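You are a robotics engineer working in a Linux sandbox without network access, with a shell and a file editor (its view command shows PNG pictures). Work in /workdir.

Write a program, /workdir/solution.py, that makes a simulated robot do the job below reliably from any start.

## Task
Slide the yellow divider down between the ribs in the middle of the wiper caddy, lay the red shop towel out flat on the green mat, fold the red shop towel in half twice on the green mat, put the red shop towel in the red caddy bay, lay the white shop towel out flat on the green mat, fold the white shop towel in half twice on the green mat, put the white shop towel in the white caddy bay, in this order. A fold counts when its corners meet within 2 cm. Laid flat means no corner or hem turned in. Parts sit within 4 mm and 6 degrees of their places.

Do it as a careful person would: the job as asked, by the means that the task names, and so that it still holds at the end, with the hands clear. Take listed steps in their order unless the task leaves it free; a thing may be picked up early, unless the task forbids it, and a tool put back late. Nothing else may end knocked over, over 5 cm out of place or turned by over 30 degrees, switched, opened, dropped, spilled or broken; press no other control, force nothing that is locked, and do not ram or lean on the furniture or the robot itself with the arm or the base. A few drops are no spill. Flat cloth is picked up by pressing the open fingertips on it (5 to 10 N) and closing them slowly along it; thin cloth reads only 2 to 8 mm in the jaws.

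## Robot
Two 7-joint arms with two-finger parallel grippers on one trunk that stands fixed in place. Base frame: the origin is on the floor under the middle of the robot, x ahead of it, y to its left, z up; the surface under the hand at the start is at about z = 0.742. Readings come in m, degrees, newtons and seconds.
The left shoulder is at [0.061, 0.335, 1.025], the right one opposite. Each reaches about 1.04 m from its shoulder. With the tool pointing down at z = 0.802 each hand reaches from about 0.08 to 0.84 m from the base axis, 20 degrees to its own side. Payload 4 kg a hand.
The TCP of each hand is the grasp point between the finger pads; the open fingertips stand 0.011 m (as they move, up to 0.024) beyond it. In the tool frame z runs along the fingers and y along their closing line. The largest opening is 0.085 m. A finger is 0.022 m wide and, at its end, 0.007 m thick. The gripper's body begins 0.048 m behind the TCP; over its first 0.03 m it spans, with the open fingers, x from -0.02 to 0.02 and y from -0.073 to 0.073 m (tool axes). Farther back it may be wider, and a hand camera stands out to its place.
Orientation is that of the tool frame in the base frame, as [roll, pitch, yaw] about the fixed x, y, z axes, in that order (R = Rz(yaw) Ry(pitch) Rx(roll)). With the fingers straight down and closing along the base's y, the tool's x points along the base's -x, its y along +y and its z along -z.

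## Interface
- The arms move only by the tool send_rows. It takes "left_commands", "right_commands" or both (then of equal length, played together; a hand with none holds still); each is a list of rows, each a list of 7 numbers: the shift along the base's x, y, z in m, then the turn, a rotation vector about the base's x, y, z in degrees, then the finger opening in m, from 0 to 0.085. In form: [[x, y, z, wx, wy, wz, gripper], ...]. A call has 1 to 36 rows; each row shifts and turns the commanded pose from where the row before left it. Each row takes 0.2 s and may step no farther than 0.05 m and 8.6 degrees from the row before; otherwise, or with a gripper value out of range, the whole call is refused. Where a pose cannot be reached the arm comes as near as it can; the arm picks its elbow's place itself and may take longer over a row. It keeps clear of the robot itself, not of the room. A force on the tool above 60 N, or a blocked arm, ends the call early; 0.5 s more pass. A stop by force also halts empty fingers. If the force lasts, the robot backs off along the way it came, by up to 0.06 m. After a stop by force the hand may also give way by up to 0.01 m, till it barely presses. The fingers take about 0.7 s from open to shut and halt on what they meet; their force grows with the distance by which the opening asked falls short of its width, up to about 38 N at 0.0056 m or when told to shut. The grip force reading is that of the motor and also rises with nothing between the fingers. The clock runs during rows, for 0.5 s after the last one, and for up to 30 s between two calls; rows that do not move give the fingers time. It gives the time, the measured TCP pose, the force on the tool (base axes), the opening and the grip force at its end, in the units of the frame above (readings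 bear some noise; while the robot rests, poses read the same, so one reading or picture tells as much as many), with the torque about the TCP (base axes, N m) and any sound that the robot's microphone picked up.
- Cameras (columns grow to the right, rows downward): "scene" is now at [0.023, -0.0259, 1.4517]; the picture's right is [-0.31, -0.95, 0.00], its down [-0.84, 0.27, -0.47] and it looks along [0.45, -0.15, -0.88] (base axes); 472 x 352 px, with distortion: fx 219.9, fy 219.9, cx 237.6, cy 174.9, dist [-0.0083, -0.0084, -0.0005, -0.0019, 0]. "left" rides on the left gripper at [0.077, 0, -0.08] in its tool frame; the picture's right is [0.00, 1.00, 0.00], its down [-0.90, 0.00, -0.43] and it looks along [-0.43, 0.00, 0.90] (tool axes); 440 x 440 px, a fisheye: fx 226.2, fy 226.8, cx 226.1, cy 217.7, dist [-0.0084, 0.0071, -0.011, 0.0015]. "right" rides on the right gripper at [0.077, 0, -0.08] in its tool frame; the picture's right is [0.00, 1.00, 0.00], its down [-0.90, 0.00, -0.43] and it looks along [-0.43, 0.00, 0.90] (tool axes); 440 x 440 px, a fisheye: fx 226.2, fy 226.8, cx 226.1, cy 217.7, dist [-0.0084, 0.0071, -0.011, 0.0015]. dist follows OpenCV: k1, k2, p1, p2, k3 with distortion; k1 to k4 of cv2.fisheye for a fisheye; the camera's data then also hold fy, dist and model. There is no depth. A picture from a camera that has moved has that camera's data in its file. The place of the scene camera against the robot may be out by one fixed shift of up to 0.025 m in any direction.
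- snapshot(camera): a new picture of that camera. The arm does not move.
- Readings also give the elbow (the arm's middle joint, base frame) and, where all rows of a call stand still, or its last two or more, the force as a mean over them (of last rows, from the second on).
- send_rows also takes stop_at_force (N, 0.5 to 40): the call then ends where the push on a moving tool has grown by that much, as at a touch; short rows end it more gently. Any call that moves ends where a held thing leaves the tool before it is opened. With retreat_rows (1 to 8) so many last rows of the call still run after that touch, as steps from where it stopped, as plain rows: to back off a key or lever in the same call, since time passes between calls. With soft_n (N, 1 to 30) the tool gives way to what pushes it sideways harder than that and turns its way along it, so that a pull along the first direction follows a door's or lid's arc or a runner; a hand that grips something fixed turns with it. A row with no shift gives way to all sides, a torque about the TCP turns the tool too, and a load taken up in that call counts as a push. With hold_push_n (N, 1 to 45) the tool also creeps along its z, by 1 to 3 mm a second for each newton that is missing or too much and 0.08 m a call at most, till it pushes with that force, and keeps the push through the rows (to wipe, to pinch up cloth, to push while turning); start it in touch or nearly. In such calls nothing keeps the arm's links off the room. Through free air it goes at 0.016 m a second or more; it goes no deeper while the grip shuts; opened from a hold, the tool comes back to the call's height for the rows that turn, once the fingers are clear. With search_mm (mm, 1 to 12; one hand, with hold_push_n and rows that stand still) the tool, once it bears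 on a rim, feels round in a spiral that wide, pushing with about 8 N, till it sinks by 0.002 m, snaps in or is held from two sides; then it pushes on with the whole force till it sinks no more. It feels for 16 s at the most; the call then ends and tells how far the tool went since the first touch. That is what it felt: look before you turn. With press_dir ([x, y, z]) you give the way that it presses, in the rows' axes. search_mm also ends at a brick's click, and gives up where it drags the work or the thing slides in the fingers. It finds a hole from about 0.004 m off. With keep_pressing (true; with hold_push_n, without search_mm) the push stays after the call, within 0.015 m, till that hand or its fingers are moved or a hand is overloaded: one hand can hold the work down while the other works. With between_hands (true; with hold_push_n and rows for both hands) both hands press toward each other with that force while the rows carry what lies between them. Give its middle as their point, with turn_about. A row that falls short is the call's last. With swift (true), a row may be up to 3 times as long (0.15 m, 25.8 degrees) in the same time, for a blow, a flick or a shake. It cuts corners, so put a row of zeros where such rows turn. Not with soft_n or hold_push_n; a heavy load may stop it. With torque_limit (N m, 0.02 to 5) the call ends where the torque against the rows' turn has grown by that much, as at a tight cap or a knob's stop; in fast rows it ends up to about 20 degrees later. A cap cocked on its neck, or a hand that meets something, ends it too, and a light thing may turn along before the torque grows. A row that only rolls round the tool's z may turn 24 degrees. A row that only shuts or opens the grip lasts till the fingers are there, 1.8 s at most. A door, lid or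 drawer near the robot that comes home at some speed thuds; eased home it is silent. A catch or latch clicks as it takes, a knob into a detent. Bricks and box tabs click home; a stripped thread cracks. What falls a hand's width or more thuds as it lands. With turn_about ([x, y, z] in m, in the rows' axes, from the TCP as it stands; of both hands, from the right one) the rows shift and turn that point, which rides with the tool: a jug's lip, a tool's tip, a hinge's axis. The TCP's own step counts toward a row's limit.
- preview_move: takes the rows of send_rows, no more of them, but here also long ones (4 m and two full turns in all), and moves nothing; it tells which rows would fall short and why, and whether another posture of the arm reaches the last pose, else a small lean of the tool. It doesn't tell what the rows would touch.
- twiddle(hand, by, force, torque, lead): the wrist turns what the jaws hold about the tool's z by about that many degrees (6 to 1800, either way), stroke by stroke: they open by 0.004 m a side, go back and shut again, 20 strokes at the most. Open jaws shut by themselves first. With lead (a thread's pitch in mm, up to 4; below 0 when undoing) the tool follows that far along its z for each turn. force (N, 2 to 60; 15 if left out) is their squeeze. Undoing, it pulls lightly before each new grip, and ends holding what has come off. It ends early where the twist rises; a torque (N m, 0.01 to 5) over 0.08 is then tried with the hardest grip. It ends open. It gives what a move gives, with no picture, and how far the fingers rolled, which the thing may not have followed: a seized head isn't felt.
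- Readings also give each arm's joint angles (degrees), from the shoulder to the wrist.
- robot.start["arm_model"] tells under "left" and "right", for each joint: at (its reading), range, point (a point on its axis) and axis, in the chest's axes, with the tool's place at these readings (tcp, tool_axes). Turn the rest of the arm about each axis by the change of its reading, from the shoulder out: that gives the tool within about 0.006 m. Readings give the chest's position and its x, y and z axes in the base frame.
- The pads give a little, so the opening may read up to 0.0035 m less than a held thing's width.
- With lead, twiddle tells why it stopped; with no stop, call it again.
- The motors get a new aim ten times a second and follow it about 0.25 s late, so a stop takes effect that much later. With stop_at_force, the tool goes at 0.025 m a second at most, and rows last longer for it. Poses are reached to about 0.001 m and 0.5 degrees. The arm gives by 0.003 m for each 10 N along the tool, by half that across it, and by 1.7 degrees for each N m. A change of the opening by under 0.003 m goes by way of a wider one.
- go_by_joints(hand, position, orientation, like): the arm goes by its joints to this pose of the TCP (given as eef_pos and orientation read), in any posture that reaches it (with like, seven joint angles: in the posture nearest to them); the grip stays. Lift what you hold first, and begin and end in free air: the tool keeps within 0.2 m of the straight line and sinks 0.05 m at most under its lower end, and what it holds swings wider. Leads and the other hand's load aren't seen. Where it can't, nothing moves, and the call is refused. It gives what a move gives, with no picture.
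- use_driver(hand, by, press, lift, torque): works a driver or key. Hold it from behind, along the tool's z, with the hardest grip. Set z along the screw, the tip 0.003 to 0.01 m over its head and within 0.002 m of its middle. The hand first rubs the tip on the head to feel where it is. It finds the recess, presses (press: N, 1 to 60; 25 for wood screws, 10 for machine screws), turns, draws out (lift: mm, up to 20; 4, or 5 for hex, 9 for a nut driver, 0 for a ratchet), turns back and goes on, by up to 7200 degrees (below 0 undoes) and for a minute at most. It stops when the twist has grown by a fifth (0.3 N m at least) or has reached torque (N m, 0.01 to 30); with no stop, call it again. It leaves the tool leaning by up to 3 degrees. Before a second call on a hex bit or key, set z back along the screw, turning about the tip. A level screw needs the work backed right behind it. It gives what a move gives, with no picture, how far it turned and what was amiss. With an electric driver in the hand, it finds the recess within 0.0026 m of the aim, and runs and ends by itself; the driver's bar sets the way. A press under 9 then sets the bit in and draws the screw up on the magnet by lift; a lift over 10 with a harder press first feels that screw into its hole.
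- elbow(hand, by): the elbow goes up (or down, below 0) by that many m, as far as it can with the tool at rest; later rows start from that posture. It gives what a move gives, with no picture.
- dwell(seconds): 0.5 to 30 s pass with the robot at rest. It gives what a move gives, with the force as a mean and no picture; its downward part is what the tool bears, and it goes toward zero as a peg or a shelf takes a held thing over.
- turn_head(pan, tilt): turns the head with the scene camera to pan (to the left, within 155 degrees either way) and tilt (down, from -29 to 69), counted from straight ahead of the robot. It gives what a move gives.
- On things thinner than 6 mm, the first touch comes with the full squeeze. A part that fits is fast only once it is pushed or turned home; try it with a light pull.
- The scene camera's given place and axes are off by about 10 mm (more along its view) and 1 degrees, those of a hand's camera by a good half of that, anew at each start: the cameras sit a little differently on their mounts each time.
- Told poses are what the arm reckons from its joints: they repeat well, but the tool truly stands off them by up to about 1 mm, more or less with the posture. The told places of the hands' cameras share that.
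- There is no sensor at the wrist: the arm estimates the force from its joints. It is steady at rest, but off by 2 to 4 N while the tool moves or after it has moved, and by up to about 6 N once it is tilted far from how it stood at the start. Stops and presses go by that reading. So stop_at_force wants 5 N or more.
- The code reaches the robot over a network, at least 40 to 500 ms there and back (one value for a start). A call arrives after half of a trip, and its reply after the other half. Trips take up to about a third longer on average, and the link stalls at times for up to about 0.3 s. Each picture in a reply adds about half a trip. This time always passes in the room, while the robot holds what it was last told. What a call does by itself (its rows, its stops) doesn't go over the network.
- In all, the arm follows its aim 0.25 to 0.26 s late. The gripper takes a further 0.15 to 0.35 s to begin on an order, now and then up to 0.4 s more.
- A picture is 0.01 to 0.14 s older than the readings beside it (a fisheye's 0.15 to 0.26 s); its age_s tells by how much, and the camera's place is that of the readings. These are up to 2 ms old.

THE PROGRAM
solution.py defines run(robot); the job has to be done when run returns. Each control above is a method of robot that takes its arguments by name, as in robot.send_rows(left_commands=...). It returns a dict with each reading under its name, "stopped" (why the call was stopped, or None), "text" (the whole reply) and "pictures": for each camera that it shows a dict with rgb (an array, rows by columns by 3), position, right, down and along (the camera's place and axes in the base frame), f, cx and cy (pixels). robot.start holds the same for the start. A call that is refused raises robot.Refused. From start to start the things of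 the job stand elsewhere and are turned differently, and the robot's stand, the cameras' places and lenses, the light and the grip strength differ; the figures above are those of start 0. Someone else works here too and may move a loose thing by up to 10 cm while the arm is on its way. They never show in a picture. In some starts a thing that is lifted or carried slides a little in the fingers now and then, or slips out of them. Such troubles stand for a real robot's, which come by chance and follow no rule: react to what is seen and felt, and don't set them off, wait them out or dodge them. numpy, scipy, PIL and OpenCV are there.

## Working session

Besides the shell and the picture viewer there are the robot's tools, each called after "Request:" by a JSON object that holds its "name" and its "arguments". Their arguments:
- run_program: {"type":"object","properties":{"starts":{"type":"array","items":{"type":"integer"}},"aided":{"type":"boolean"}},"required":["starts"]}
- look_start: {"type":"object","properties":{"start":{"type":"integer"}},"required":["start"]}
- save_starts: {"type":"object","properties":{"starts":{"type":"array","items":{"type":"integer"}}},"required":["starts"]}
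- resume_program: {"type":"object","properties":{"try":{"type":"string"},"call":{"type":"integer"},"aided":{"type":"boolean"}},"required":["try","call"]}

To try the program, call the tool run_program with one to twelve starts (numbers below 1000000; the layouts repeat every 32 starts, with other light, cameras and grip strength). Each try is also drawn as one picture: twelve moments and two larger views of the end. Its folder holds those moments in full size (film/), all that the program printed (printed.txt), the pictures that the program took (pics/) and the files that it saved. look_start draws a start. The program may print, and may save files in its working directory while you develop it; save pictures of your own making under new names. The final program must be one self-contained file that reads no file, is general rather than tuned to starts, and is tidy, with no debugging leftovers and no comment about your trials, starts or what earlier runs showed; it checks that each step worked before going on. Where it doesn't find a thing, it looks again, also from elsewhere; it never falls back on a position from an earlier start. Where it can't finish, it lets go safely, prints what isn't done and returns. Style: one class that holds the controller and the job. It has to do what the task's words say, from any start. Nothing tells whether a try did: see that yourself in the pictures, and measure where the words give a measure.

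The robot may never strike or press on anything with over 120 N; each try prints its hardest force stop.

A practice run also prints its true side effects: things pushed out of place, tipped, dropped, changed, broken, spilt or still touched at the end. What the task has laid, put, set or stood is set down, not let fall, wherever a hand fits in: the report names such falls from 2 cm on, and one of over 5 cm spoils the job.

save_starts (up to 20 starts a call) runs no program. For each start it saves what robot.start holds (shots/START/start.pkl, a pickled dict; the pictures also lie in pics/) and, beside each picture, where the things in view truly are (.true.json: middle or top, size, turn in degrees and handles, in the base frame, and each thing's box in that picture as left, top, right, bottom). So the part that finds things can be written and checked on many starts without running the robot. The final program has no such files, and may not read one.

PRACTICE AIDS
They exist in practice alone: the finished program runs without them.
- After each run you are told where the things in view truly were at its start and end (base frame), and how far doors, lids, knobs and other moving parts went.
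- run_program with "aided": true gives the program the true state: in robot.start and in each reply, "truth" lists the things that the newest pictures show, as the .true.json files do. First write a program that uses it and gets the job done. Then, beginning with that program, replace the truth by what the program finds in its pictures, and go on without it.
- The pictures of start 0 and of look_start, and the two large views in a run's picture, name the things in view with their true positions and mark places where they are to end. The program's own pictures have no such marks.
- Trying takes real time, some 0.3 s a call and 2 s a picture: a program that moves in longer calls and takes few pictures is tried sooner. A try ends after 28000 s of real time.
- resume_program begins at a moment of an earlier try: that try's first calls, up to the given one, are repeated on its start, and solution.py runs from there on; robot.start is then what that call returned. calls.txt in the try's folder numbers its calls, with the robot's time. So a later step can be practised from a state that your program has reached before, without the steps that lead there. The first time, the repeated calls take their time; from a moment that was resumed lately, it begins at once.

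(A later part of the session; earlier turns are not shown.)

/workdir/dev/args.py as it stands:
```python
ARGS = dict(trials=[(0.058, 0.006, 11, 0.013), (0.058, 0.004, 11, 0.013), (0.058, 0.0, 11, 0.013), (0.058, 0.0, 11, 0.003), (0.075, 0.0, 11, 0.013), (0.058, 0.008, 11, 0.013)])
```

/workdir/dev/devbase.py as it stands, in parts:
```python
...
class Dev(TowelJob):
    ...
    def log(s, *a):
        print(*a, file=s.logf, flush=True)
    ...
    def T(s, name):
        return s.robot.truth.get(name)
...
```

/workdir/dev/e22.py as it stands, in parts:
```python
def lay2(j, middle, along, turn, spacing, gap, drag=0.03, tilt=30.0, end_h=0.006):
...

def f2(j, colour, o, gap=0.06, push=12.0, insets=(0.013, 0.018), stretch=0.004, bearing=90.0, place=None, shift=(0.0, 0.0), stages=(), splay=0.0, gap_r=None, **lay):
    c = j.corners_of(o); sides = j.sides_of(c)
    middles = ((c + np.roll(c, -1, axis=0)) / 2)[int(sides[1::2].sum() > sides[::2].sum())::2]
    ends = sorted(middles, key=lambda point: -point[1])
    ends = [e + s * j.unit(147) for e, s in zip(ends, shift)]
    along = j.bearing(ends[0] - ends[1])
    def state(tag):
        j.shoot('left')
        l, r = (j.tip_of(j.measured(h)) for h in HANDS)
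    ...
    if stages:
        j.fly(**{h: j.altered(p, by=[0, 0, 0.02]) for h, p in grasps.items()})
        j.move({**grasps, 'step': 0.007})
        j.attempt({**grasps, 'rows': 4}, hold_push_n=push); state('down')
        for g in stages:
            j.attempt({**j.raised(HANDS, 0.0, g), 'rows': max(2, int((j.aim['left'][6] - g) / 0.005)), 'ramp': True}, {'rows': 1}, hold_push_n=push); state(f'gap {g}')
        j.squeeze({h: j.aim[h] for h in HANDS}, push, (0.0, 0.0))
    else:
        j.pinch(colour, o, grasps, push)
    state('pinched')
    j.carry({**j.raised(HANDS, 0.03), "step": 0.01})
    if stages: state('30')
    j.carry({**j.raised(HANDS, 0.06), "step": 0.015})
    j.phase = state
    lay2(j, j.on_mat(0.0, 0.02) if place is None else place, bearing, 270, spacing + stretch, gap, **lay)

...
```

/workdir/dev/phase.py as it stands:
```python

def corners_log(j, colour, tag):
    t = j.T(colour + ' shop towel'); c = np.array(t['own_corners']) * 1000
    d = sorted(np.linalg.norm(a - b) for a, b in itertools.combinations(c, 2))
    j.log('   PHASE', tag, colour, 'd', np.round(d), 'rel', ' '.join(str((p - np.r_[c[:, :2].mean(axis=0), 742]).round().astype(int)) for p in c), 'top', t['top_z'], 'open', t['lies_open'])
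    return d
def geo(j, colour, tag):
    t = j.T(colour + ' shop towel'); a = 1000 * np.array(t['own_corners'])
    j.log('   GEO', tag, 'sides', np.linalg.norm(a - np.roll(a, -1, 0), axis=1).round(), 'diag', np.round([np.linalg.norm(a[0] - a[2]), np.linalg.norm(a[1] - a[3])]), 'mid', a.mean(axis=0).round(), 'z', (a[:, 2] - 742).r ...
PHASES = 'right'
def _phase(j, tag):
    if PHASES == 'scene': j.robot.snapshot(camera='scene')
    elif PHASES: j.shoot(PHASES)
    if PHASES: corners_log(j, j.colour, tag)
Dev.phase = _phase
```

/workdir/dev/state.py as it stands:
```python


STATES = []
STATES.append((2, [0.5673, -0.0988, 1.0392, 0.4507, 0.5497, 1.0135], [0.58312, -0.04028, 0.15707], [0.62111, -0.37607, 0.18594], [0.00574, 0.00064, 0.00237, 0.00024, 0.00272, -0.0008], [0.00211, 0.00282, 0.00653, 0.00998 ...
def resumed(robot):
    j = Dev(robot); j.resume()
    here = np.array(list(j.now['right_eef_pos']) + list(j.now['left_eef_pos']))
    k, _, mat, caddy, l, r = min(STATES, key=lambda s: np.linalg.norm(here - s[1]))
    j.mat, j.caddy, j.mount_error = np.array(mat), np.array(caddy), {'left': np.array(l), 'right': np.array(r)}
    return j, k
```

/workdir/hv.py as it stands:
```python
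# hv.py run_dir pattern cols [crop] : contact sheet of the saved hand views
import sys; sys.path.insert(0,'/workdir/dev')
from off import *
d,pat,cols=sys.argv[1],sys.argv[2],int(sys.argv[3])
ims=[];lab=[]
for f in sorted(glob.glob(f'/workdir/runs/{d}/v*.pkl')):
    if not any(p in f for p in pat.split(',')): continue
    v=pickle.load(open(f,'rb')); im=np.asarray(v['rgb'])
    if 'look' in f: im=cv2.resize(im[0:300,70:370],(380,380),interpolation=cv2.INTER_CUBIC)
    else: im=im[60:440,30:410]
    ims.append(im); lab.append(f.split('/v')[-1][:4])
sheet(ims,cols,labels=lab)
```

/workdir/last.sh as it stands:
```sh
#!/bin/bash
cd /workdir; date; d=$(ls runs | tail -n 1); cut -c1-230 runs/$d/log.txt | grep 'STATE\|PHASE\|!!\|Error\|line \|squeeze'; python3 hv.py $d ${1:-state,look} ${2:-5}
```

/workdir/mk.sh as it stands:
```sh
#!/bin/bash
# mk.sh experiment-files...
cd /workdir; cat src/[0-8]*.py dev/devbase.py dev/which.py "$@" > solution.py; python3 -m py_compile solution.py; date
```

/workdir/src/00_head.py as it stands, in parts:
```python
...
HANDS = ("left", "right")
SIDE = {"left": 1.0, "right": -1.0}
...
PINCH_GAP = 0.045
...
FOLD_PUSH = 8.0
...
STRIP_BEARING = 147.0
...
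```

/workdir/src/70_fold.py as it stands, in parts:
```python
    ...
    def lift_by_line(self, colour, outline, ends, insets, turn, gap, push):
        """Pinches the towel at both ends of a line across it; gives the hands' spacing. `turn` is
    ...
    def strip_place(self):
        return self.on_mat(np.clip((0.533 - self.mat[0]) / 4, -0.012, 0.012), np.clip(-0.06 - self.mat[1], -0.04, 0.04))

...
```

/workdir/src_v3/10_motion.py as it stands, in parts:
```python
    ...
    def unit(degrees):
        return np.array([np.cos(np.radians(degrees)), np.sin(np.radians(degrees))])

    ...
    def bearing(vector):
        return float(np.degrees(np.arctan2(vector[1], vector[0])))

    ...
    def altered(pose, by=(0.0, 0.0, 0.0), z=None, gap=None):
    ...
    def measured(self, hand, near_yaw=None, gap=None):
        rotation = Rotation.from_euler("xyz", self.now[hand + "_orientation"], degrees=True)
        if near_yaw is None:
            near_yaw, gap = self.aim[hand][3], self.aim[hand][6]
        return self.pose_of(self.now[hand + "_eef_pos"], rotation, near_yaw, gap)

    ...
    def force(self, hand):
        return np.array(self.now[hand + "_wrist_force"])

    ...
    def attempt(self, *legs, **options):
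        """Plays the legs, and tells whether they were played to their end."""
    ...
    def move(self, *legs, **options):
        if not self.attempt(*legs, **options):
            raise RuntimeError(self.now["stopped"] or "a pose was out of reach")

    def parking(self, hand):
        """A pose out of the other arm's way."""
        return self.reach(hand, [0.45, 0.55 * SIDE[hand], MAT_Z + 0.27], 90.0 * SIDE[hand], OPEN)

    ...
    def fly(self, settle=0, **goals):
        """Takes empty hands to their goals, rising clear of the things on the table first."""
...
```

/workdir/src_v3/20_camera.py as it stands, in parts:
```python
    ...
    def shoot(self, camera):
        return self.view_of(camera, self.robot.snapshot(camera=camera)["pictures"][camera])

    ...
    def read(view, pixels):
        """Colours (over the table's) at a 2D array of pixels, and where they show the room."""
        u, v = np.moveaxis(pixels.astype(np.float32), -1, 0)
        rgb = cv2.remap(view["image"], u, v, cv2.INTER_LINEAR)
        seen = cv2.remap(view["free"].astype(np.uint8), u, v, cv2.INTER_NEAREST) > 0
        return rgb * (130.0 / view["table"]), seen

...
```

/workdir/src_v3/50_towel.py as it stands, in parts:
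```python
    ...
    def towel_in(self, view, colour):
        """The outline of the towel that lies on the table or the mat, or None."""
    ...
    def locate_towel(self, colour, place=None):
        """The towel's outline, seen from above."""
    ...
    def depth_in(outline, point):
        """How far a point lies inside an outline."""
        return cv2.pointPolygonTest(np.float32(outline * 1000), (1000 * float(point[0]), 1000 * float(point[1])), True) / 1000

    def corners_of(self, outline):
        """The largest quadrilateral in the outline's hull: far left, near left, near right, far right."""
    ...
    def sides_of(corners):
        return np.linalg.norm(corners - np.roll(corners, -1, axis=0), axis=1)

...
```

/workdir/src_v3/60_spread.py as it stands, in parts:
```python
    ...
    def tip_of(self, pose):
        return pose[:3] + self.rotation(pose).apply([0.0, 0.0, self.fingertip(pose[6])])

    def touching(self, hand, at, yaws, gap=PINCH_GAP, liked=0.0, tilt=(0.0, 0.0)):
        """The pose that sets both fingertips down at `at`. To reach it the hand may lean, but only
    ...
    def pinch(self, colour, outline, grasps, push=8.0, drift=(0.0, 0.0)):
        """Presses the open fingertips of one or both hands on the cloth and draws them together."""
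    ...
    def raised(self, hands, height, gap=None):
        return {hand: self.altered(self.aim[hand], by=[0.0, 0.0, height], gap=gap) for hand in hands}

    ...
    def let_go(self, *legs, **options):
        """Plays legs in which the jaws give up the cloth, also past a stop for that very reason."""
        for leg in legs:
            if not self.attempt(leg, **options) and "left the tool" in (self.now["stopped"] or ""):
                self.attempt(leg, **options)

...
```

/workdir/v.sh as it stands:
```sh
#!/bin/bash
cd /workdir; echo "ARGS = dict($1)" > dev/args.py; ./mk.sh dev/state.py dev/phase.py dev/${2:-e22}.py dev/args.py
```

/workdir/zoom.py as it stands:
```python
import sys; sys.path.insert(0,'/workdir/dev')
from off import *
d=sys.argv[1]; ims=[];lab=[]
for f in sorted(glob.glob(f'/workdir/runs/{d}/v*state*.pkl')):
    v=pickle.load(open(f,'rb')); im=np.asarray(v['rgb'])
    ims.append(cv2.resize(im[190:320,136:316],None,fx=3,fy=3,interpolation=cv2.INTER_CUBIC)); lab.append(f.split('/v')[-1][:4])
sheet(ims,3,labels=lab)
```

```bash
cd /workdir; ./last.sh; python3 zoom.py $(ls runs | tail -n 1)
```

```text
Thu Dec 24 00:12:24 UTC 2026
STATE {'gap': 0.058, 'push': 11.0, 'insets': (0.022, 0.018), 'shift': (-0.003, -0.003), 'stages': (0.04, 0.025, 0.012), 'splay': 6.0}
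  STATE down head [ 154. -143. -143.  153.] out [13. 12. 10.  9.] z [-3. -3. -2. -1.] max 297 b 58.2 sp 101 gaps 59.2 58.9
  STATE gap 0.04 head [ 145. -135. -133.  144.] out [15. 15. 13.  9.] z [-3. -3. -2. -1.] max 280 b 56.8 sp 98 gaps 38.9 38.3
  STATE gap 0.025 head [ 137. -127. -125.  136.] out [15. 16. 14. 10.] z [-3. -3. -2. -1.] max 264 b 57.1 sp 98 gaps 23.6 24.5
  STATE gap 0.012 head [ 135. -124. -121.  134.] out [18. 13. 12. 11.] z [-3. -3. -2. -1.] max 259 b 57.6 sp 98 gaps 12.8 11.5
[12] t=306.0 squeeze<f2 | l6 [0.6059, -0.0055, 0.7697] F=[-2.8, 0.7, 11.6] gap=10.1 g=41.0 j7=-80 | r6 [0.5517, -0.0931, 0.7689] F=[1.4, -0.1, 11.1] gap=7.6 g=7.6 j7=-122
[13] t=307.0 let_go<squeeze | l2 [0.6056, -0.0053, 0.7698] F=[-0.5, -0.3, 5.4] gap=10.1 g=39.8 j7=-80 | r2 [0.5514, -0.0932, 0.769] F=[3.3, 0.9, 4.0] gap=7.6 g=7.2 j7=-122
[14] t=310.2 squeeze<f2 | r4 [0.5513, -0.0931, 0.7693] F=[0.8, 0.6, -1.9] gap=2.3 g=41.6 j7=-123
  STATE pinched head [ 134. -126. -120.  132.] out [22. 10. 11. 16.] z [-3. -3. -2. -2.] max 260 b 58.1 sp 98 gaps 10.1 2.3
  STATE 30 head [ 126. -121. -116.  125.] out [26.  5.  5. 20.] z [-28. -28. -27. -27.] max 248 b 58.7 sp 100 gaps 10.1 2.3
  STATE hanging head [ 17. -20. -12.  12.] out [ 11. -19.  10.  13.] z [-142. -142. -121. -135.] max 48 b 88.1 sp 105 gaps 10.1 2.3
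  STATE half head [-71. -96. -80. -69.] out [  9. -17.   8.  13.] z [-89. -84. -87. -89.] max 41 b 89.5 sp 105 gaps 10.1 2.3
  STATE laid head [-113. -136. -120. -111.] out [  7. -19.   5.  11.] z [-10.  -0.  -7. -10.] max 40 b 89.9 sp 104 gaps 10.1 2.3
   PHASE F2 red d [ 4.  6. 10. 32. 37. 41.] rel [-7  6  1] [ 17 -20  10] [-1  5  3] [-9 10  1] top 0.771 open 0.27
```

View /workdir/pics/m.png

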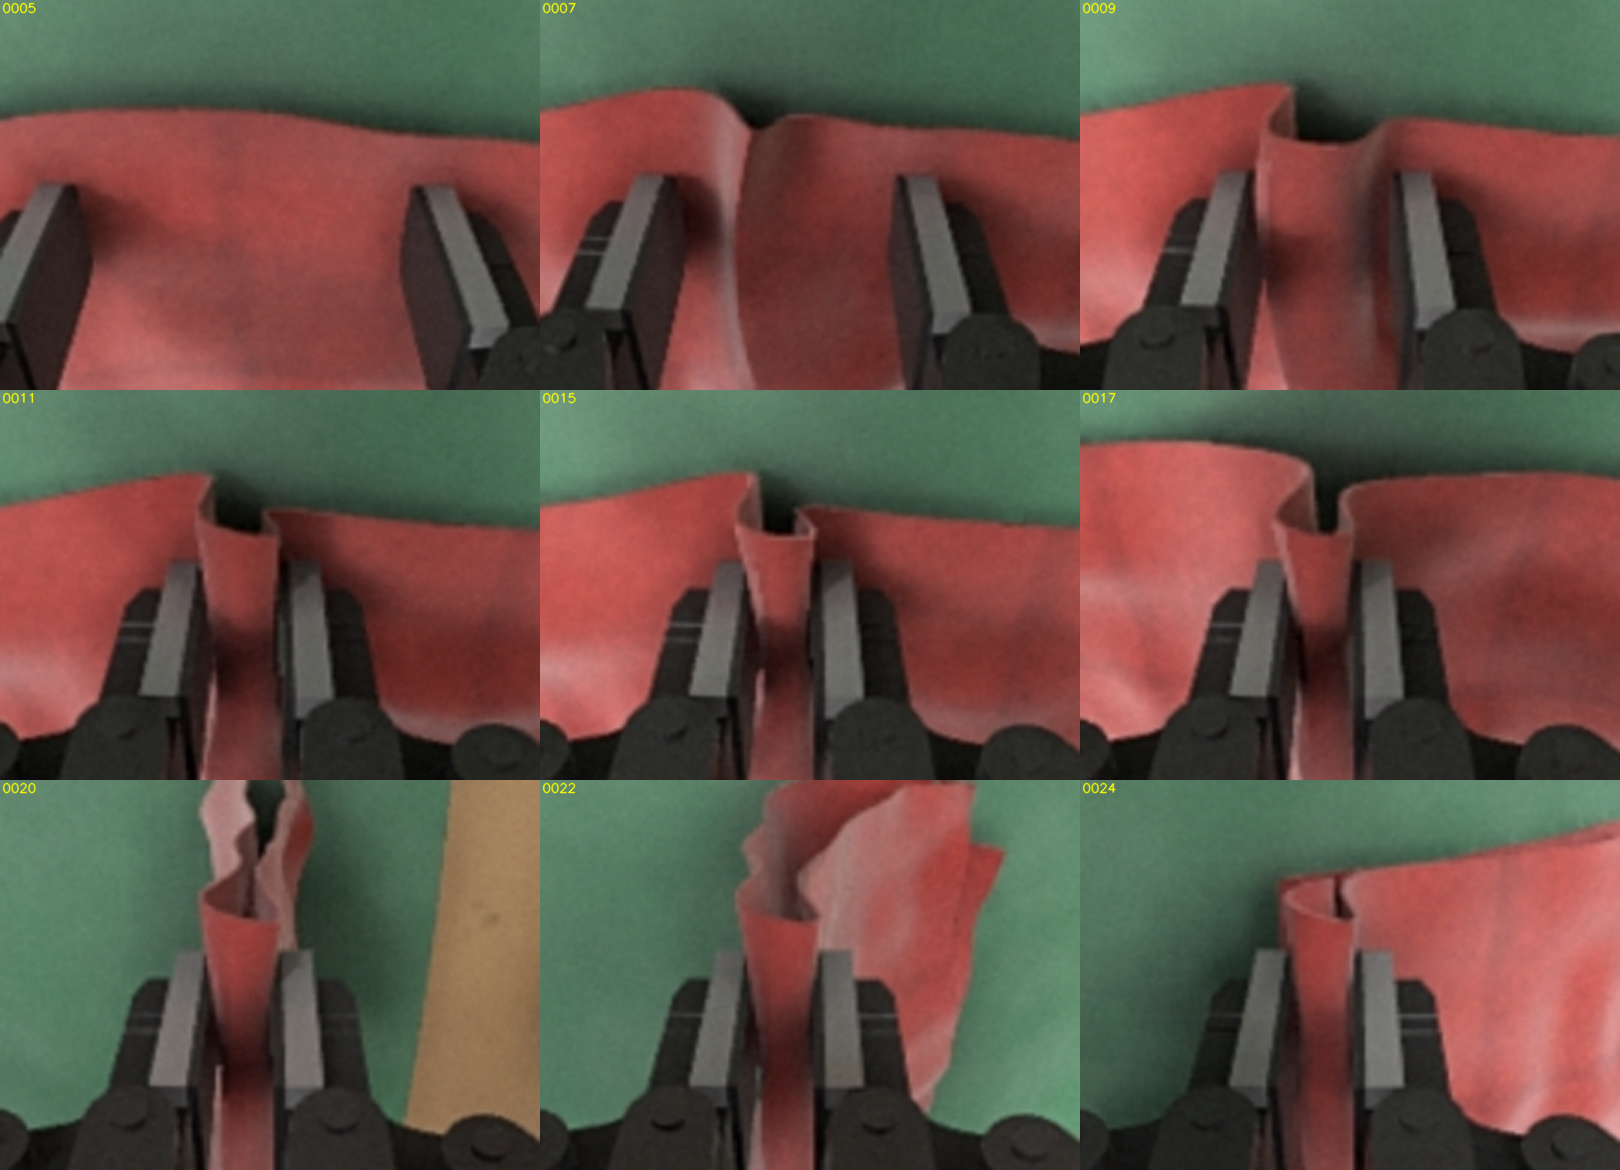

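```bash
cd /workdir; cat > dev/e23.py <<'E'

def run(robot):
    j, k = resumed(robot)
    j.colour = colour = 'red'
    try:
        o = j.towel_in(j.shoot('right'), colour)
        c = j.corners_of(o); sides = j.sides_of(c)
        middles = ((c + np.roll(c, -1, axis=0)) / 2)[int(sides[1::2].sum() > sides[::2].sum())::2]
        ends = sorted(middles, key=lambda point: -point[1])
        along = 58.0; mid = np.mean(ends, axis=0); h = 'left'
        def state(tag, cam='left'):
            j.shoot(cam)
            a = np.array(j.T(colour + ' shop towel')['own_corners'])[:, :2] - mid
            u, v = 1000 * a @ j.unit(along + 90), 1000 * a @ j.unit(along)
            j.log('  STATE', tag, 'long', u.round(), 'across', v.round(), 'inner %.0f outer %.0f' % (abs(u[0] - u[1]), abs(u[3] - u[2])), 'gap %.1f g %.0f' % (1000 * j.gap(h), j.now['left_grasp_force']))
        first = True
        for gap, final, push, inset in ARGS['trials']:
            end = ends[0] - 0.003 * j.unit(147)
            at = end + (j.depth_in(o, end) - inset) * j.unit(along)
            grasp = j.touching(h, at, [along + 180], gap)
            if first: j.fly(left=j.altered(grasp, by=[0, 0, 0.015]), right=j.parking('right'))
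            first = False
            j.let_go({h: j.altered(grasp, by=[0, 0, 0.012])}, {h: grasp, 'step': 0.007})
            j.attempt({h: grasp, 'rows': 3}, {h: j.altered(grasp, gap=final), 'rows': int((gap - final) / 0.008), 'ramp': True}, {'rows': 2}, hold_push_n=push)
            low = j.altered(j.aim[h], gap=final)
            j.log('STATE closed gap %.1f g %.0f' % (1000 * j.gap(h), j.now['left_grasp_force']))
            j.attempt({h: j.altered(low, by=[0, 0, 0.055]), 'step': 0.014})
            state(f'lifted {gap} {final} {push} {inset}')
            j.let_go({h: j.altered(low, by=[0, 0, 0.003]), 'step': 0.02})
            j.let_go({h: j.altered(low, gap=0.085), 'rows': 8, 'ramp': True}, hold_push_n=10)
            j.let_go({**j.raised([h], 0.012, 0.085), 'step': 0.012})
            state('restored')
    except Exception:
        j.log(traceback.format_exc())
E
./v.sh "trials=[(0.058, 0.006, 11, 0.013), (0.058, 0.004, 11, 0.013), (0.058, 0.0, 11, 0.013), (0.058, 0.0, 11, 0.003), (0.075, 0.0, 11, 0.013), (0.058, 0.008, 11, 0.013)]" e23
```

```text
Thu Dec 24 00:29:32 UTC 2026
```

Request:
{"name": "resume_program", "arguments": {"try": "032_start2", "call": 112, "aided": true}}

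```text
start 2: the program ran to its end; ended at 394 s after 56 calls; force stops 0; side effects: none; picture: runs/036_start2/film.png
truly, at the start (base frame, m): yellow divider middle [0.848, -0.038, 0.774], turned -89.0 degrees; red shop towel middle [0.525, 0.362, 0.754], its own corners [[0.45, 0.425, 0.747], [0.475, 0.34, 0.766], [0.622, 0.301, 0.741], [0.58, 0.447, 0.741]], 27% lying open; green mat top [0.583, -0.04, 0.742], turned -90.0 degrees; red caddy bay top [0.72, -0.375, 0.744], turned -90.0 degrees; white shop towel middle [0.758, 0.326, 0.751], its own corners [[0.697, 0.214, 0.742], [0.844, 0.247, 0.741], [0.828, 0.402, 0.74], [0.708, 0.394, 0.759]], 33% lying open; white caddy bay top [0.52, -0.375, 0.744], turned -90.0 degrees; wiper caddy middle [0.62, -0.375, 0.762], turned -90.0 degrees
truly, at the end (base frame, m): yellow divider middle [0.848, -0.038, 0.774], turned -89.0 degrees; red shop towel middle [0.59, -0.032, 0.747], its own corners [[0.515, 0.096, 0.743], [0.715, -0.024, 0.743], [0.72, -0.011, 0.743], [0.538, 0.106, 0.743]], 48% lying open; green mat top [0.583, -0.04, 0.742], turned -90.0 degrees; red caddy bay top [0.72, -0.375, 0.744], turned -90.0 degrees; white shop towel middle [0.758, 0.326, 0.751], its own corners [[0.701, 0.207, 0.741], [0.844, 0.247, 0.741], [0.828, 0.402, 0.74], [0.707, 0.394, 0.76]], 34% lying open; white caddy bay top [0.52, -0.375, 0.744], turned -90.0 degrees; divider rest middle [0.848, -0.038, 0.751], turned -89.0 degrees; wiper caddy middle [0.62, -0.375, 0.762], turned -90.0 degrees
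```

```bash
cd /workdir; ./last.sh state 4
```

```text
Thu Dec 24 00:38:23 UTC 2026
STATE closed gap 10.4 g 24
  STATE lifted 0.058 0.006 11 0.013 long [ 122. -131. -102.  109.] across [ 93.  86. 100. 105.] inner 253 outer 210 gap 10.1 g 23
  STATE restored long [ 141. -152. -134.  148.] across [81. 72. 94. 80.] inner 293 outer 281 gap 85.1 g 0
STATE closed gap 10.1 g 31
  STATE lifted 0.058 0.004 11 0.013 long [ 117. -138. -100.  117.] across [ 94.  84. 114. 103.] inner 255 outer 217 gap 9.5 g 28
  STATE restored long [ 136. -153. -124.  145.] across [ 84.  73. 105.  87.] inner 289 outer 268 gap 85.1 g 0
STATE closed gap 2.9 g 18
  STATE lifted 0.058 0.0 11 0.013 long [ 108. -115.  -87.   90.] across [ 99.  94. 117. 115.] inner 222 outer 178 gap 2.9 g 18
  STATE restored long [ 148. -121. -109.  142.] across [ 83.  92. 109. 100.] inner 269 outer 252 gap 84.8 g 0
STATE closed gap 2.3 g 17
  STATE lifted 0.058 0.0 11 0.003 long [126. -98. -86. 106.] across [ 97. 104. 120. 120.] inner 224 outer 192 gap 2.3 g 16
  STATE restored long [ 142. -125. -118.  143.] across [ 87.  91. 106. 103.] inner 267 outer 261 gap 85.1 g 0
STATE closed gap 5.9 g 5
  STATE lifted 0.075 0.0 11 0.013 long [102. -70. -58.  87.] across [106. 109. 121. 124.] inner 173 outer 144 gap 2.3 g 42
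  STATE restored long [132. -94. -84. 127.] across [ 95. 105. 120. 112.] inner 226 outer 211 gap 85.1 g 0
STATE closed gap 9.2 g 18
  STATE lifted 0.058 0.008 11 0.013 long [110. -75. -64.  77.] across [106. 112. 125. 129.] inner 184 outer 141 gap 8.5 g 15
  STATE restored long [ 125. -108. -105.  111.] across [ 98. 102. 115. 118.] inner 233 outer 216 gap 85.1 g 0
```

View /workdir/pics/m.png

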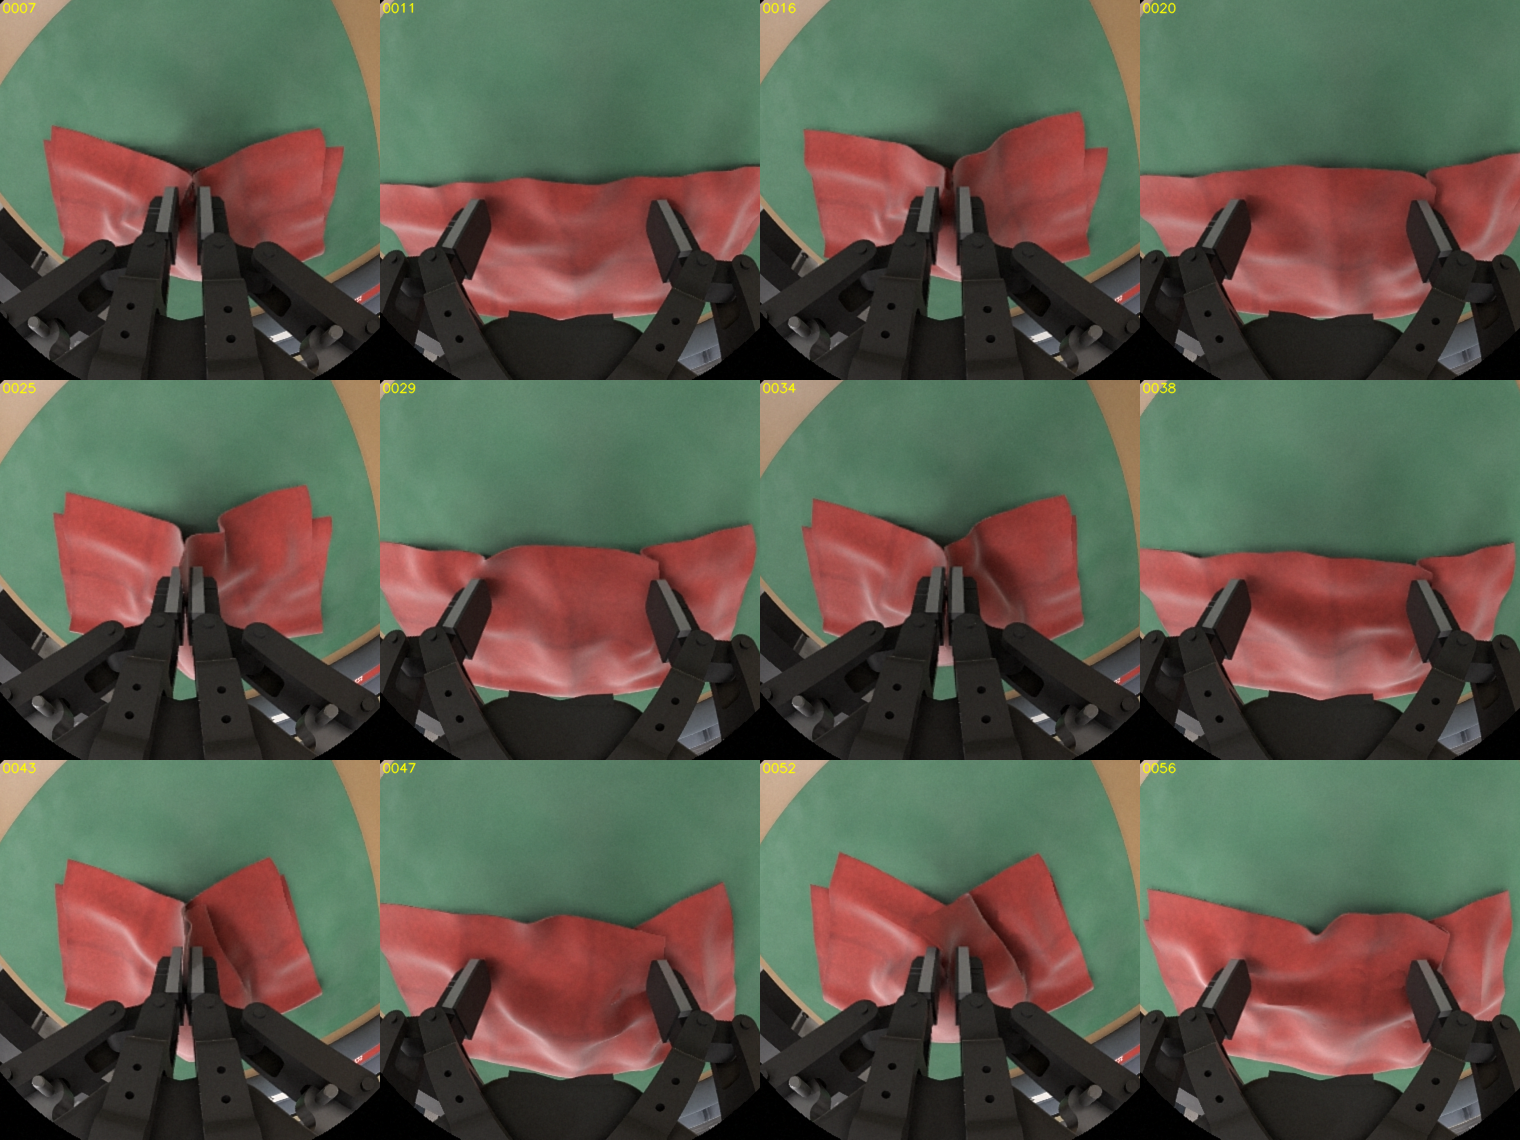

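```bash
cd /workdir; python3 - <<'E'
p='dev/e22.py'
s=open(p).read()
s=s.replace("""    else:
        j.pinch(colour, o, grasps, push)
""","""    elif plain:
        j.fly(**{h: j.altered(p, by=[0, 0, 0.02]) for h, p in grasps.items()})
        j.move({**grasps, 'step': 0.007})
        j.attempt({**grasps, 'rows': 4}, hold_push_n=push); state('down')
        j.attempt({**j.raised(HANDS, 0.0, 0.0), 'rows': int(gap / 0.007), 'ramp': True}, {'rows': 2}, hold_push_n=push)
        j.log('STATE closed', j.gap('left'), j.now['left_grasp_force'], j.gap('right'), j.now['right_grasp_force'])
        for h in HANDS: j.aim[h][6] = 0.0
    else:
        j.pinch(colour, o, grasps, push)
""").replace("gap_r=None, **lay","gap_r=None, plain=False, **lay")
s=s.replace("""        o = j.towel_in(j.shoot('right'), colour)
""","""        o = j.towel_in(j.shoot('right'), colour)
        if 'margin' in ARGS:
            m = ARGS.pop('margin')
            far_left, near_left, near_right, far_right = j.corners_of(o)
            ends = [e + m / 2 * j.unit(0.0) for e in ((far_left + near_left) / 2, (far_right + near_right) / 2)]
            spacing = j.lift_by_line(colour, o, ends, (0.014, 0.014), 90, PINCH_GAP, FOLD_PUSH)
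            j.phase = lambda tag: None
            lay2(j, j.strip_place(), j.mat[2] + STRIP_BEARING, 90, spacing + 0.008, PINCH_GAP, drag=0.02)
            o = j.locate_towel(colour, j.strip_place()); corners_log(j, colour, 'F1')
""")
open(p,'w').write(s)
E
./v.sh "gap=0.056, push=11.0, insets=(0.013, 0.018), shift=(0.002, 0.0), plain=True"
```

```text
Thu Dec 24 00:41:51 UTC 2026
```

Request:
{"name": "resume_program", "arguments": {"try": "032_start2", "call": 112, "aided": true}}

```text
start 2: the program ran to its end; ended at 319 s after 19 calls; force stops 0; side effects: none; picture: runs/037_start2/film.png
truly, at the start (base frame, m): yellow divider middle [0.848, -0.038, 0.774], turned -89.0 degrees; red shop towel middle [0.525, 0.362, 0.754], its own corners [[0.45, 0.425, 0.747], [0.475, 0.34, 0.766], [0.622, 0.301, 0.741], [0.58, 0.447, 0.741]], 27% lying open; green mat top [0.583, -0.04, 0.742], turned -90.0 degrees; red caddy bay top [0.72, -0.375, 0.744], turned -90.0 degrees; white shop towel middle [0.758, 0.326, 0.751], its own corners [[0.697, 0.214, 0.742], [0.844, 0.247, 0.741], [0.828, 0.402, 0.74], [0.708, 0.394, 0.759]], 33% lying open; white caddy bay top [0.52, -0.375, 0.744], turned -90.0 degrees; wiper caddy middle [0.62, -0.375, 0.762], turned -90.0 degrees
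truly, at the end (base frame, m): yellow divider middle [0.848, -0.038, 0.774], turned -89.0 degrees; red shop towel middle [0.582, -0.031, 0.748], its own corners [[0.656, 0.053, 0.743], [0.662, 0.02, 0.746], [0.647, 0.034, 0.744], [0.619, 0.061, 0.743]], 28% lying open; green mat top [0.583, -0.04, 0.742], turned -90.0 degrees; red caddy bay top [0.72, -0.375, 0.744], turned -90.0 degrees; white shop towel middle [0.758, 0.326, 0.751], its own corners [[0.701, 0.207, 0.741], [0.844, 0.247, 0.741], [0.828, 0.402, 0.74], [0.707, 0.394, 0.76]], 34% lying open; wiper caddy middle [0.62, -0.375, 0.762], turned -90.0 degrees; divider rest middle [0.848, -0.038, 0.751], turned -89.0 degrees
```

```bash
cd /workdir; ./last.sh state 5; cp pics/m.png pics/m1.png; sed -n '97,101p' runs/032_start2/calls.txt; ./v.sh "margin=0.009, gap=0.056, push=8.0, insets=(-0.003, 0.018), plain=True"
```

```text
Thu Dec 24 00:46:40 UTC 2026
STATE {'gap': 0.056, 'push': 11.0, 'insets': (0.013, 0.018), 'shift': (0.002, 0.0), 'plain': True}
  STATE down head [ 148. -148. -148.  149.] out [ 3. -4. -7.  2.] z [-2. -2. -1. -0.] max 297 b 58.8 sp 117 gaps 57.2 57.2
STATE closed 0.0023 32.2 0.0056 5.4
  STATE pinched head [ 124. -129. -119.  119.] out [ 13. -12.  -8.  12.] z [-2. -2. -2. -1.] max 254 b 58.9 sp 114 gaps 2.3 5.6
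  STATE hanging head [  9. -18. -18.  14.] out [ 16. -18.  -6.  15.] z [-133. -136. -117. -119.] max 48 b 90.3 sp 121 gaps 2.0 2.0
  STATE half head [-78. -81. -67. -42.] out [ 12. -20.  -7.  20.] z [-91. -89. -90. -91.] max 56 b 89.8 sp 122 gaps 2.0 2.0
  STATE laid head [-122. -126. -114.  -84.] out [ 12. -20.  -7.  21.] z [-11.  -7. -10. -11.] max 59 b 89.9 sp 122 gaps 2.0 2.3
   PHASE F2 red d [21. 21. 34. 38. 39. 59.] rel [10 11  1] [ 16 -22   4] [ 1 -8  2] [-27  19   1] top 0.773 open 0.28
97 250.8 s send_rows
98 254.8 s send_rows
99 254.8 s snapshot
100 258.7 s send_rows
101 258.8 s snapshot
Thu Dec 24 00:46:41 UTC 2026
```

Request:
{"name": "resume_program", "arguments": {"try": "032_start2", "call": 98, "aided": true}}

```text
start 2: the program ran to its end; ended at 321 s after 33 calls; force stops 0; side effects: none; picture: runs/038_start2/film.png
truly, at the start (base frame, m): yellow divider middle [0.848, -0.038, 0.774], turned -89.0 degrees; red shop towel middle [0.525, 0.362, 0.754], its own corners [[0.45, 0.425, 0.747], [0.475, 0.34, 0.766], [0.622, 0.301, 0.741], [0.58, 0.447, 0.741]], 27% lying open; green mat top [0.583, -0.04, 0.742], turned -90.0 degrees; red caddy bay top [0.72, -0.375, 0.744], turned -90.0 degrees; white shop towel middle [0.758, 0.326, 0.751], its own corners [[0.697, 0.214, 0.742], [0.844, 0.247, 0.741], [0.828, 0.402, 0.74], [0.708, 0.394, 0.759]], 33% lying open; white caddy bay top [0.52, -0.375, 0.744], turned -90.0 degrees; wiper caddy middle [0.62, -0.375, 0.762], turned -90.0 degrees
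truly, at the end (base frame, m): yellow divider middle [0.848, -0.038, 0.774], turned -89.0 degrees; red shop towel middle [0.585, -0.05, 0.748], its own corners [[0.638, -0.022, 0.743], [0.681, -0.022, 0.743], [0.663, 0.026, 0.743], [0.629, 0.041, 0.743]], 30% lying open; green mat top [0.583, -0.04, 0.742], turned -90.0 degrees; red caddy bay top [0.72, -0.375, 0.744], turned -90.0 degrees; white shop towel middle [0.758, 0.326, 0.751], its own corners [[0.701, 0.207, 0.741], [0.844, 0.247, 0.741], [0.828, 0.402, 0.74], [0.707, 0.394, 0.76]], 34% lying open; wiper caddy middle [0.62, -0.375, 0.762], turned -90.0 degrees; divider rest middle [0.848, -0.038, 0.751], turned -89.0 degrees
```

```bash
cd /workdir; ./last.sh state,look,run 4
```

```text
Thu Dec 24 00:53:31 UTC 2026
STATE {'margin': 0.009, 'gap': 0.056, 'push': 8.0, 'insets': (-0.003, 0.018), 'plain': True}
[4] t=260.6 pinch<lift_by_line | l6 [0.5762, 0.0911, 0.7661] F=[0.2, -0.1, 0.4] gap=45.2 g=0.0 j7=52 | r6 [0.584, -0.1753, 0.766] F=[-1.3, -0.4, -1.8] gap=45.2 g=0.1 j7=61
[5] t=269.0 squeeze<pinch | l13 [0.5763, 0.0896, 0.7683] F=[-0.5, -0.6, 7.0] gap=1.6 g=42.0 j7=52 | r13 [0.5862, -0.1735, 0.7677] F=[-2.7, -1.2, 9.5] gap=4.0 g=12.1 j7=61
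[6] t=270.0 let_go<squeeze | l2 [0.5761, 0.0897, 0.7683] F=[0.7, -0.4, 2.9] gap=1.6 g=42.2 j7=52 | r2 [0.586, -0.1738, 0.7688] F=[0.0, 0.6, 4.0] gap=3.6 g=10.6 j7=61
[7] t=272.9 squeeze<pinch | r4 [0.5871, -0.173, 0.7715] F=[-0.9, -2.4, -1.4] gap=2.0 g=41.7 j7=61
[8] t=274.3 carry<lift_by_line | l4 [0.5759, 0.0912, 0.8447] F=[-0.8, 0.1, -1.3] gap=1.6 g=41.9 j7=53 | r4 [0.5835, -0.1752, 0.8454] F=[-1.8, -1.6, -4.3] gap=1.6 g=41.3 j7=63
   PHASE F1 red d [ 11.  26. 285. 296. 297. 308.] rel [-133   78    1] [117 -82   1] [127 -87   1] [-110   91    2] top 0.777 open 0.51
  STATE down head [ 160. -137. -148.  149.] out [-40. -19. -17. -16.] z [-1. -1. -1. -0.] max 309 b 53.4 sp 144 gaps 56.9 56.9
STATE closed 0.0013 41.8 0.0032 41.6
  STATE pinched head [ 153. -134. -124.  119.] out [-59. -25.  -6. -11.] z [-2. -2. -2. -1.] max 289 b 52.9 sp 140 gaps 1.3 3.2
  STATE hanging head [ 40. -32. -26.  -3.] out [-75. -93. -22. -16.] z [-142. -142. -131. -121.] max 85 b 90.1 sp 146 gaps 1.3 2.3
  STATE half head [ -56. -113.  -82.  -46.] out [-75. -74. -23. -12.] z [-90. -90. -90. -90.] max 91 b 89.5 sp 148 gaps 1.3 2.3
  STATE laid head [-102. -144. -123.  -91.] out [-75. -77. -27. -12.] z [-9. -8. -9. -9.] max 83 b 89.9 sp 148 gaps 1.3 2.3
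   PHASE F2 red d [37. 43. 51. 54. 64. 82.] rel [-15 -28   1] [ 28 -28   1] [10 20  1] [-24  35   1] top 0.774 open 0.3
```

View /workdir/pics/m.png

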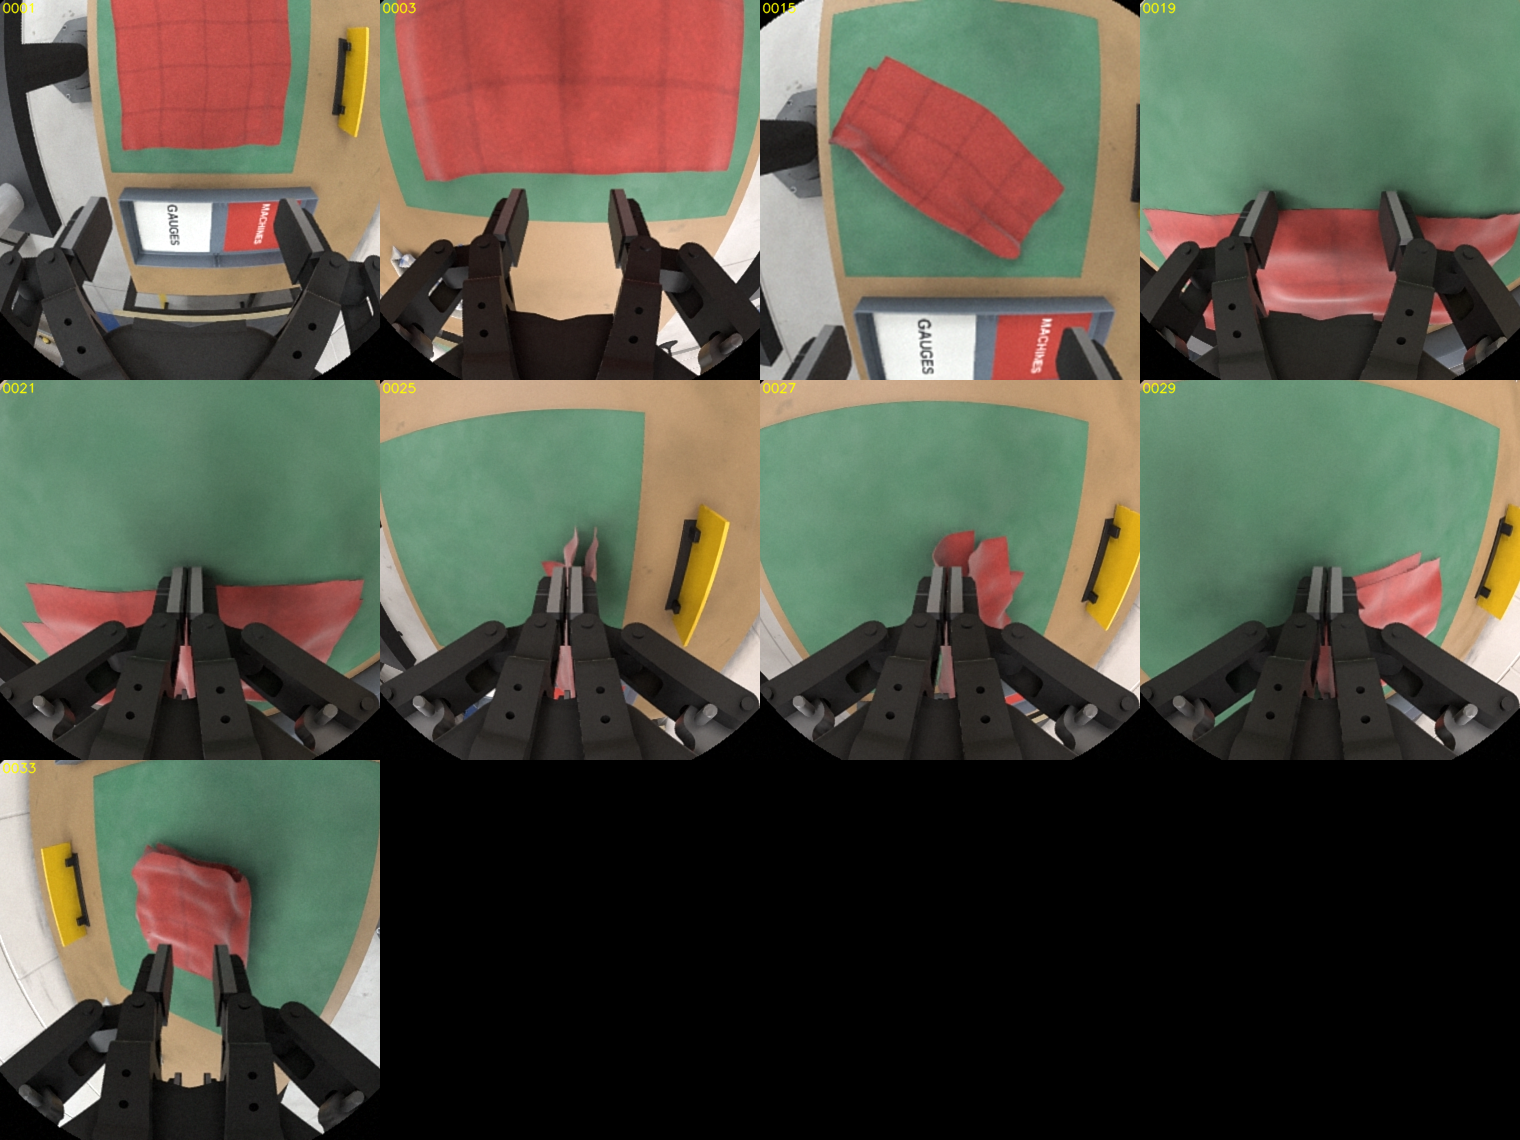

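```bash
cd /workdir; cat > dev/e24.py <<'E'

def run(robot):
    j, k = resumed(robot)
    j.colour = colour = 'red'
    try:
        o = j.towel_in(j.shoot('right'), colour)
        c = j.corners_of(o); sides = j.sides_of(c)
        middles = ((c + np.roll(c, -1, axis=0)) / 2)[int(sides[1::2].sum() > sides[::2].sum())::2]
        ends = sorted(middles, key=lambda point: -point[1])
        ends[0] = ends[0] + 0.002 * j.unit(147)
        along = j.bearing(ends[0] - ends[1]); mid = np.mean(ends, axis=0)
        def state(tag):
            j.shoot('left'); j.shoot('right')
            a = np.array(j.T(colour + ' shop towel')['own_corners'])[:, :2] - mid
            u, v = 1000 * a @ j.unit(along + 90), 1000 * a @ j.unit(along)
            tips = [1000 * (j.tip_of(j.measured(h))[:2] - mid) for h in HANDS]
            j.log('  STATE', tag, 'long', u.round(), 'across', v.round(), 'tips', [(round(t @ j.unit(along + 90), 1), round(t @ j.unit(along), 1)) for t in tips], 'rot', [j.measured(h)[3:6].round(1) for h in HANDS], 'gaps %.1f %.1f' % (1000 * j.gap('left'), 1000 * j.gap('right')), j.force('left'), j.force('right'))
        gap, push = 0.056, 11.0
        grasps = {}
        for hand, end, ins in zip(HANDS, ends, (0.013, 0.018)):
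            at = end + (j.depth_in(o, end) - ins) * SIDE[hand] * j.unit(along)
            grasps[hand] = j.touching(hand, at, [along - 90 + 270 * SIDE[hand]], gap)
        j.fly(**{h: j.altered(p, by=[0, 0, 0.02]) for h, p in grasps.items()})
        j.move({**grasps, 'step': 0.007})
        j.attempt({**grasps, 'rows': 4}, hold_push_n=push); state('down')
        for g in (0.04, 0.025, 0.012, 0.0):
            j.attempt({**j.raised(HANDS, 0.0, g), 'rows': 3, 'ramp': True}, {'rows': 1}, hold_push_n=push); state(f'gap {g}')
    except Exception:
        j.log(traceback.format_exc())
E
./v.sh "" e24; sed -i 's/cut -c1-230/cut -c1-330/' last.sh
```

```text
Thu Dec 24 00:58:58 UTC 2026
```

Request:
{"name": "resume_program", "arguments": {"try": "032_start2", "call": 112, "aided": true}}

```text
start 2: the program ran to its end; ended at 309 s after 18 calls; force stops 0; side effects: shop wiper is still touched; picture: runs/039_start2/film.png
truly, at the start (base frame, m): yellow divider middle [0.848, -0.038, 0.774], turned -89.0 degrees; red shop towel middle [0.525, 0.362, 0.754], its own corners [[0.45, 0.425, 0.747], [0.475, 0.34, 0.766], [0.622, 0.301, 0.741], [0.58, 0.447, 0.741]], 27% lying open; green mat top [0.583, -0.04, 0.742], turned -90.0 degrees; red caddy bay top [0.72, -0.375, 0.744], turned -90.0 degrees; white shop towel middle [0.758, 0.326, 0.751], its own corners [[0.697, 0.214, 0.742], [0.844, 0.247, 0.741], [0.828, 0.402, 0.74], [0.708, 0.394, 0.759]], 33% lying open; white caddy bay top [0.52, -0.375, 0.744], turned -90.0 degrees; wiper caddy middle [0.62, -0.375, 0.762], turned -90.0 degrees
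truly, at the end (base frame, m): yellow divider middle [0.848, -0.038, 0.774], turned -89.0 degrees; red shop towel middle [0.571, -0.05, 0.747], its own corners [[0.504, 0.079, 0.743], [0.715, -0.072, 0.743], [0.704, -0.064, 0.744], [0.51, 0.074, 0.744]], 42% lying open; green mat top [0.583, -0.04, 0.742], turned -90.0 degrees; red caddy bay top [0.72, -0.375, 0.744], turned -90.0 degrees; white shop towel middle [0.758, 0.326, 0.751], its own corners [[0.701, 0.207, 0.741], [0.844, 0.247, 0.741], [0.828, 0.402, 0.74], [0.707, 0.394, 0.76]], 34% lying open; white caddy bay top [0.52, -0.375, 0.744], turned -90.0 degrees; divider rest middle [0.848, -0.038, 0.751], turned -89.0 degrees; wiper caddy middle [0.62, -0.375, 0.762], turned -90.0 degrees
```

```bash
cd /workdir; ./last.sh state 4 | sed 's/np.float64//g'
```

```text
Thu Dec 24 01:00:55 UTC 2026
  STATE down long [ 146. -151. -149.  146.] across [78. 66. 62. 76.] tips [((-2.4), (71.7)), ((-0.4), (-45.0))] rot [array([239.8,   0. ,   0.2]), array([-300.1,   -0.3,   -0.5])] gaps 57.2 57.2 [-2.8  2.1 10.7] [-0.3 -0.7 10.3]
  STATE gap 0.04 long [ 136. -146. -143.  136.] across [80. 64. 63. 76.] tips [((-3.7), (71.5)), ((-1.8), (-44.9))] rot [array([239.7,  -0.4,   0.1]), array([-300.1,   -0.5,   -0.4])] gaps 38.9 39.6 [-1.2 -1.  10.1] [ 0.1  0.4 10.4]
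  STATE gap 0.025 long [ 129. -139. -136.  128.] across [82. 64. 63. 78.] tips [((-3.5), (71.1)), ((-0.8), (-44.5))] rot [array([239.6,  -0.3,   0.4]), array([-300. ,   -0.2,   -0.4])] gaps 23.9 24.5 [-2.   0.8 11.5] [-1.3  1.4  8.8]
  STATE gap 0.012 long [ 123. -136. -128.  122.] across [83. 64. 62. 78.] tips [((-4.5), (71.2)), ((-1.7), (-45.0))] rot [array([239.7,  -0.5,   0.3]), array([-300.5,   -0.4,   -0.2])] gaps 11.2 12.4 [-1.8  0.2 11.6] [ 1.3  1.7 11.2]
  STATE gap 0.0 long [ 122. -136. -122.  115.] across [81. 57. 58. 80.] tips [((-5.3), (70.9)), ((-1.0), (-45.8))] rot [array([239.6,  -0.5,   0.3]), array([-300.2,   -0.2,   -0.5])] gaps 2.3 2.0 [-1.  -1.4  9.7] [ 0.1 -0.2 10.2]
```

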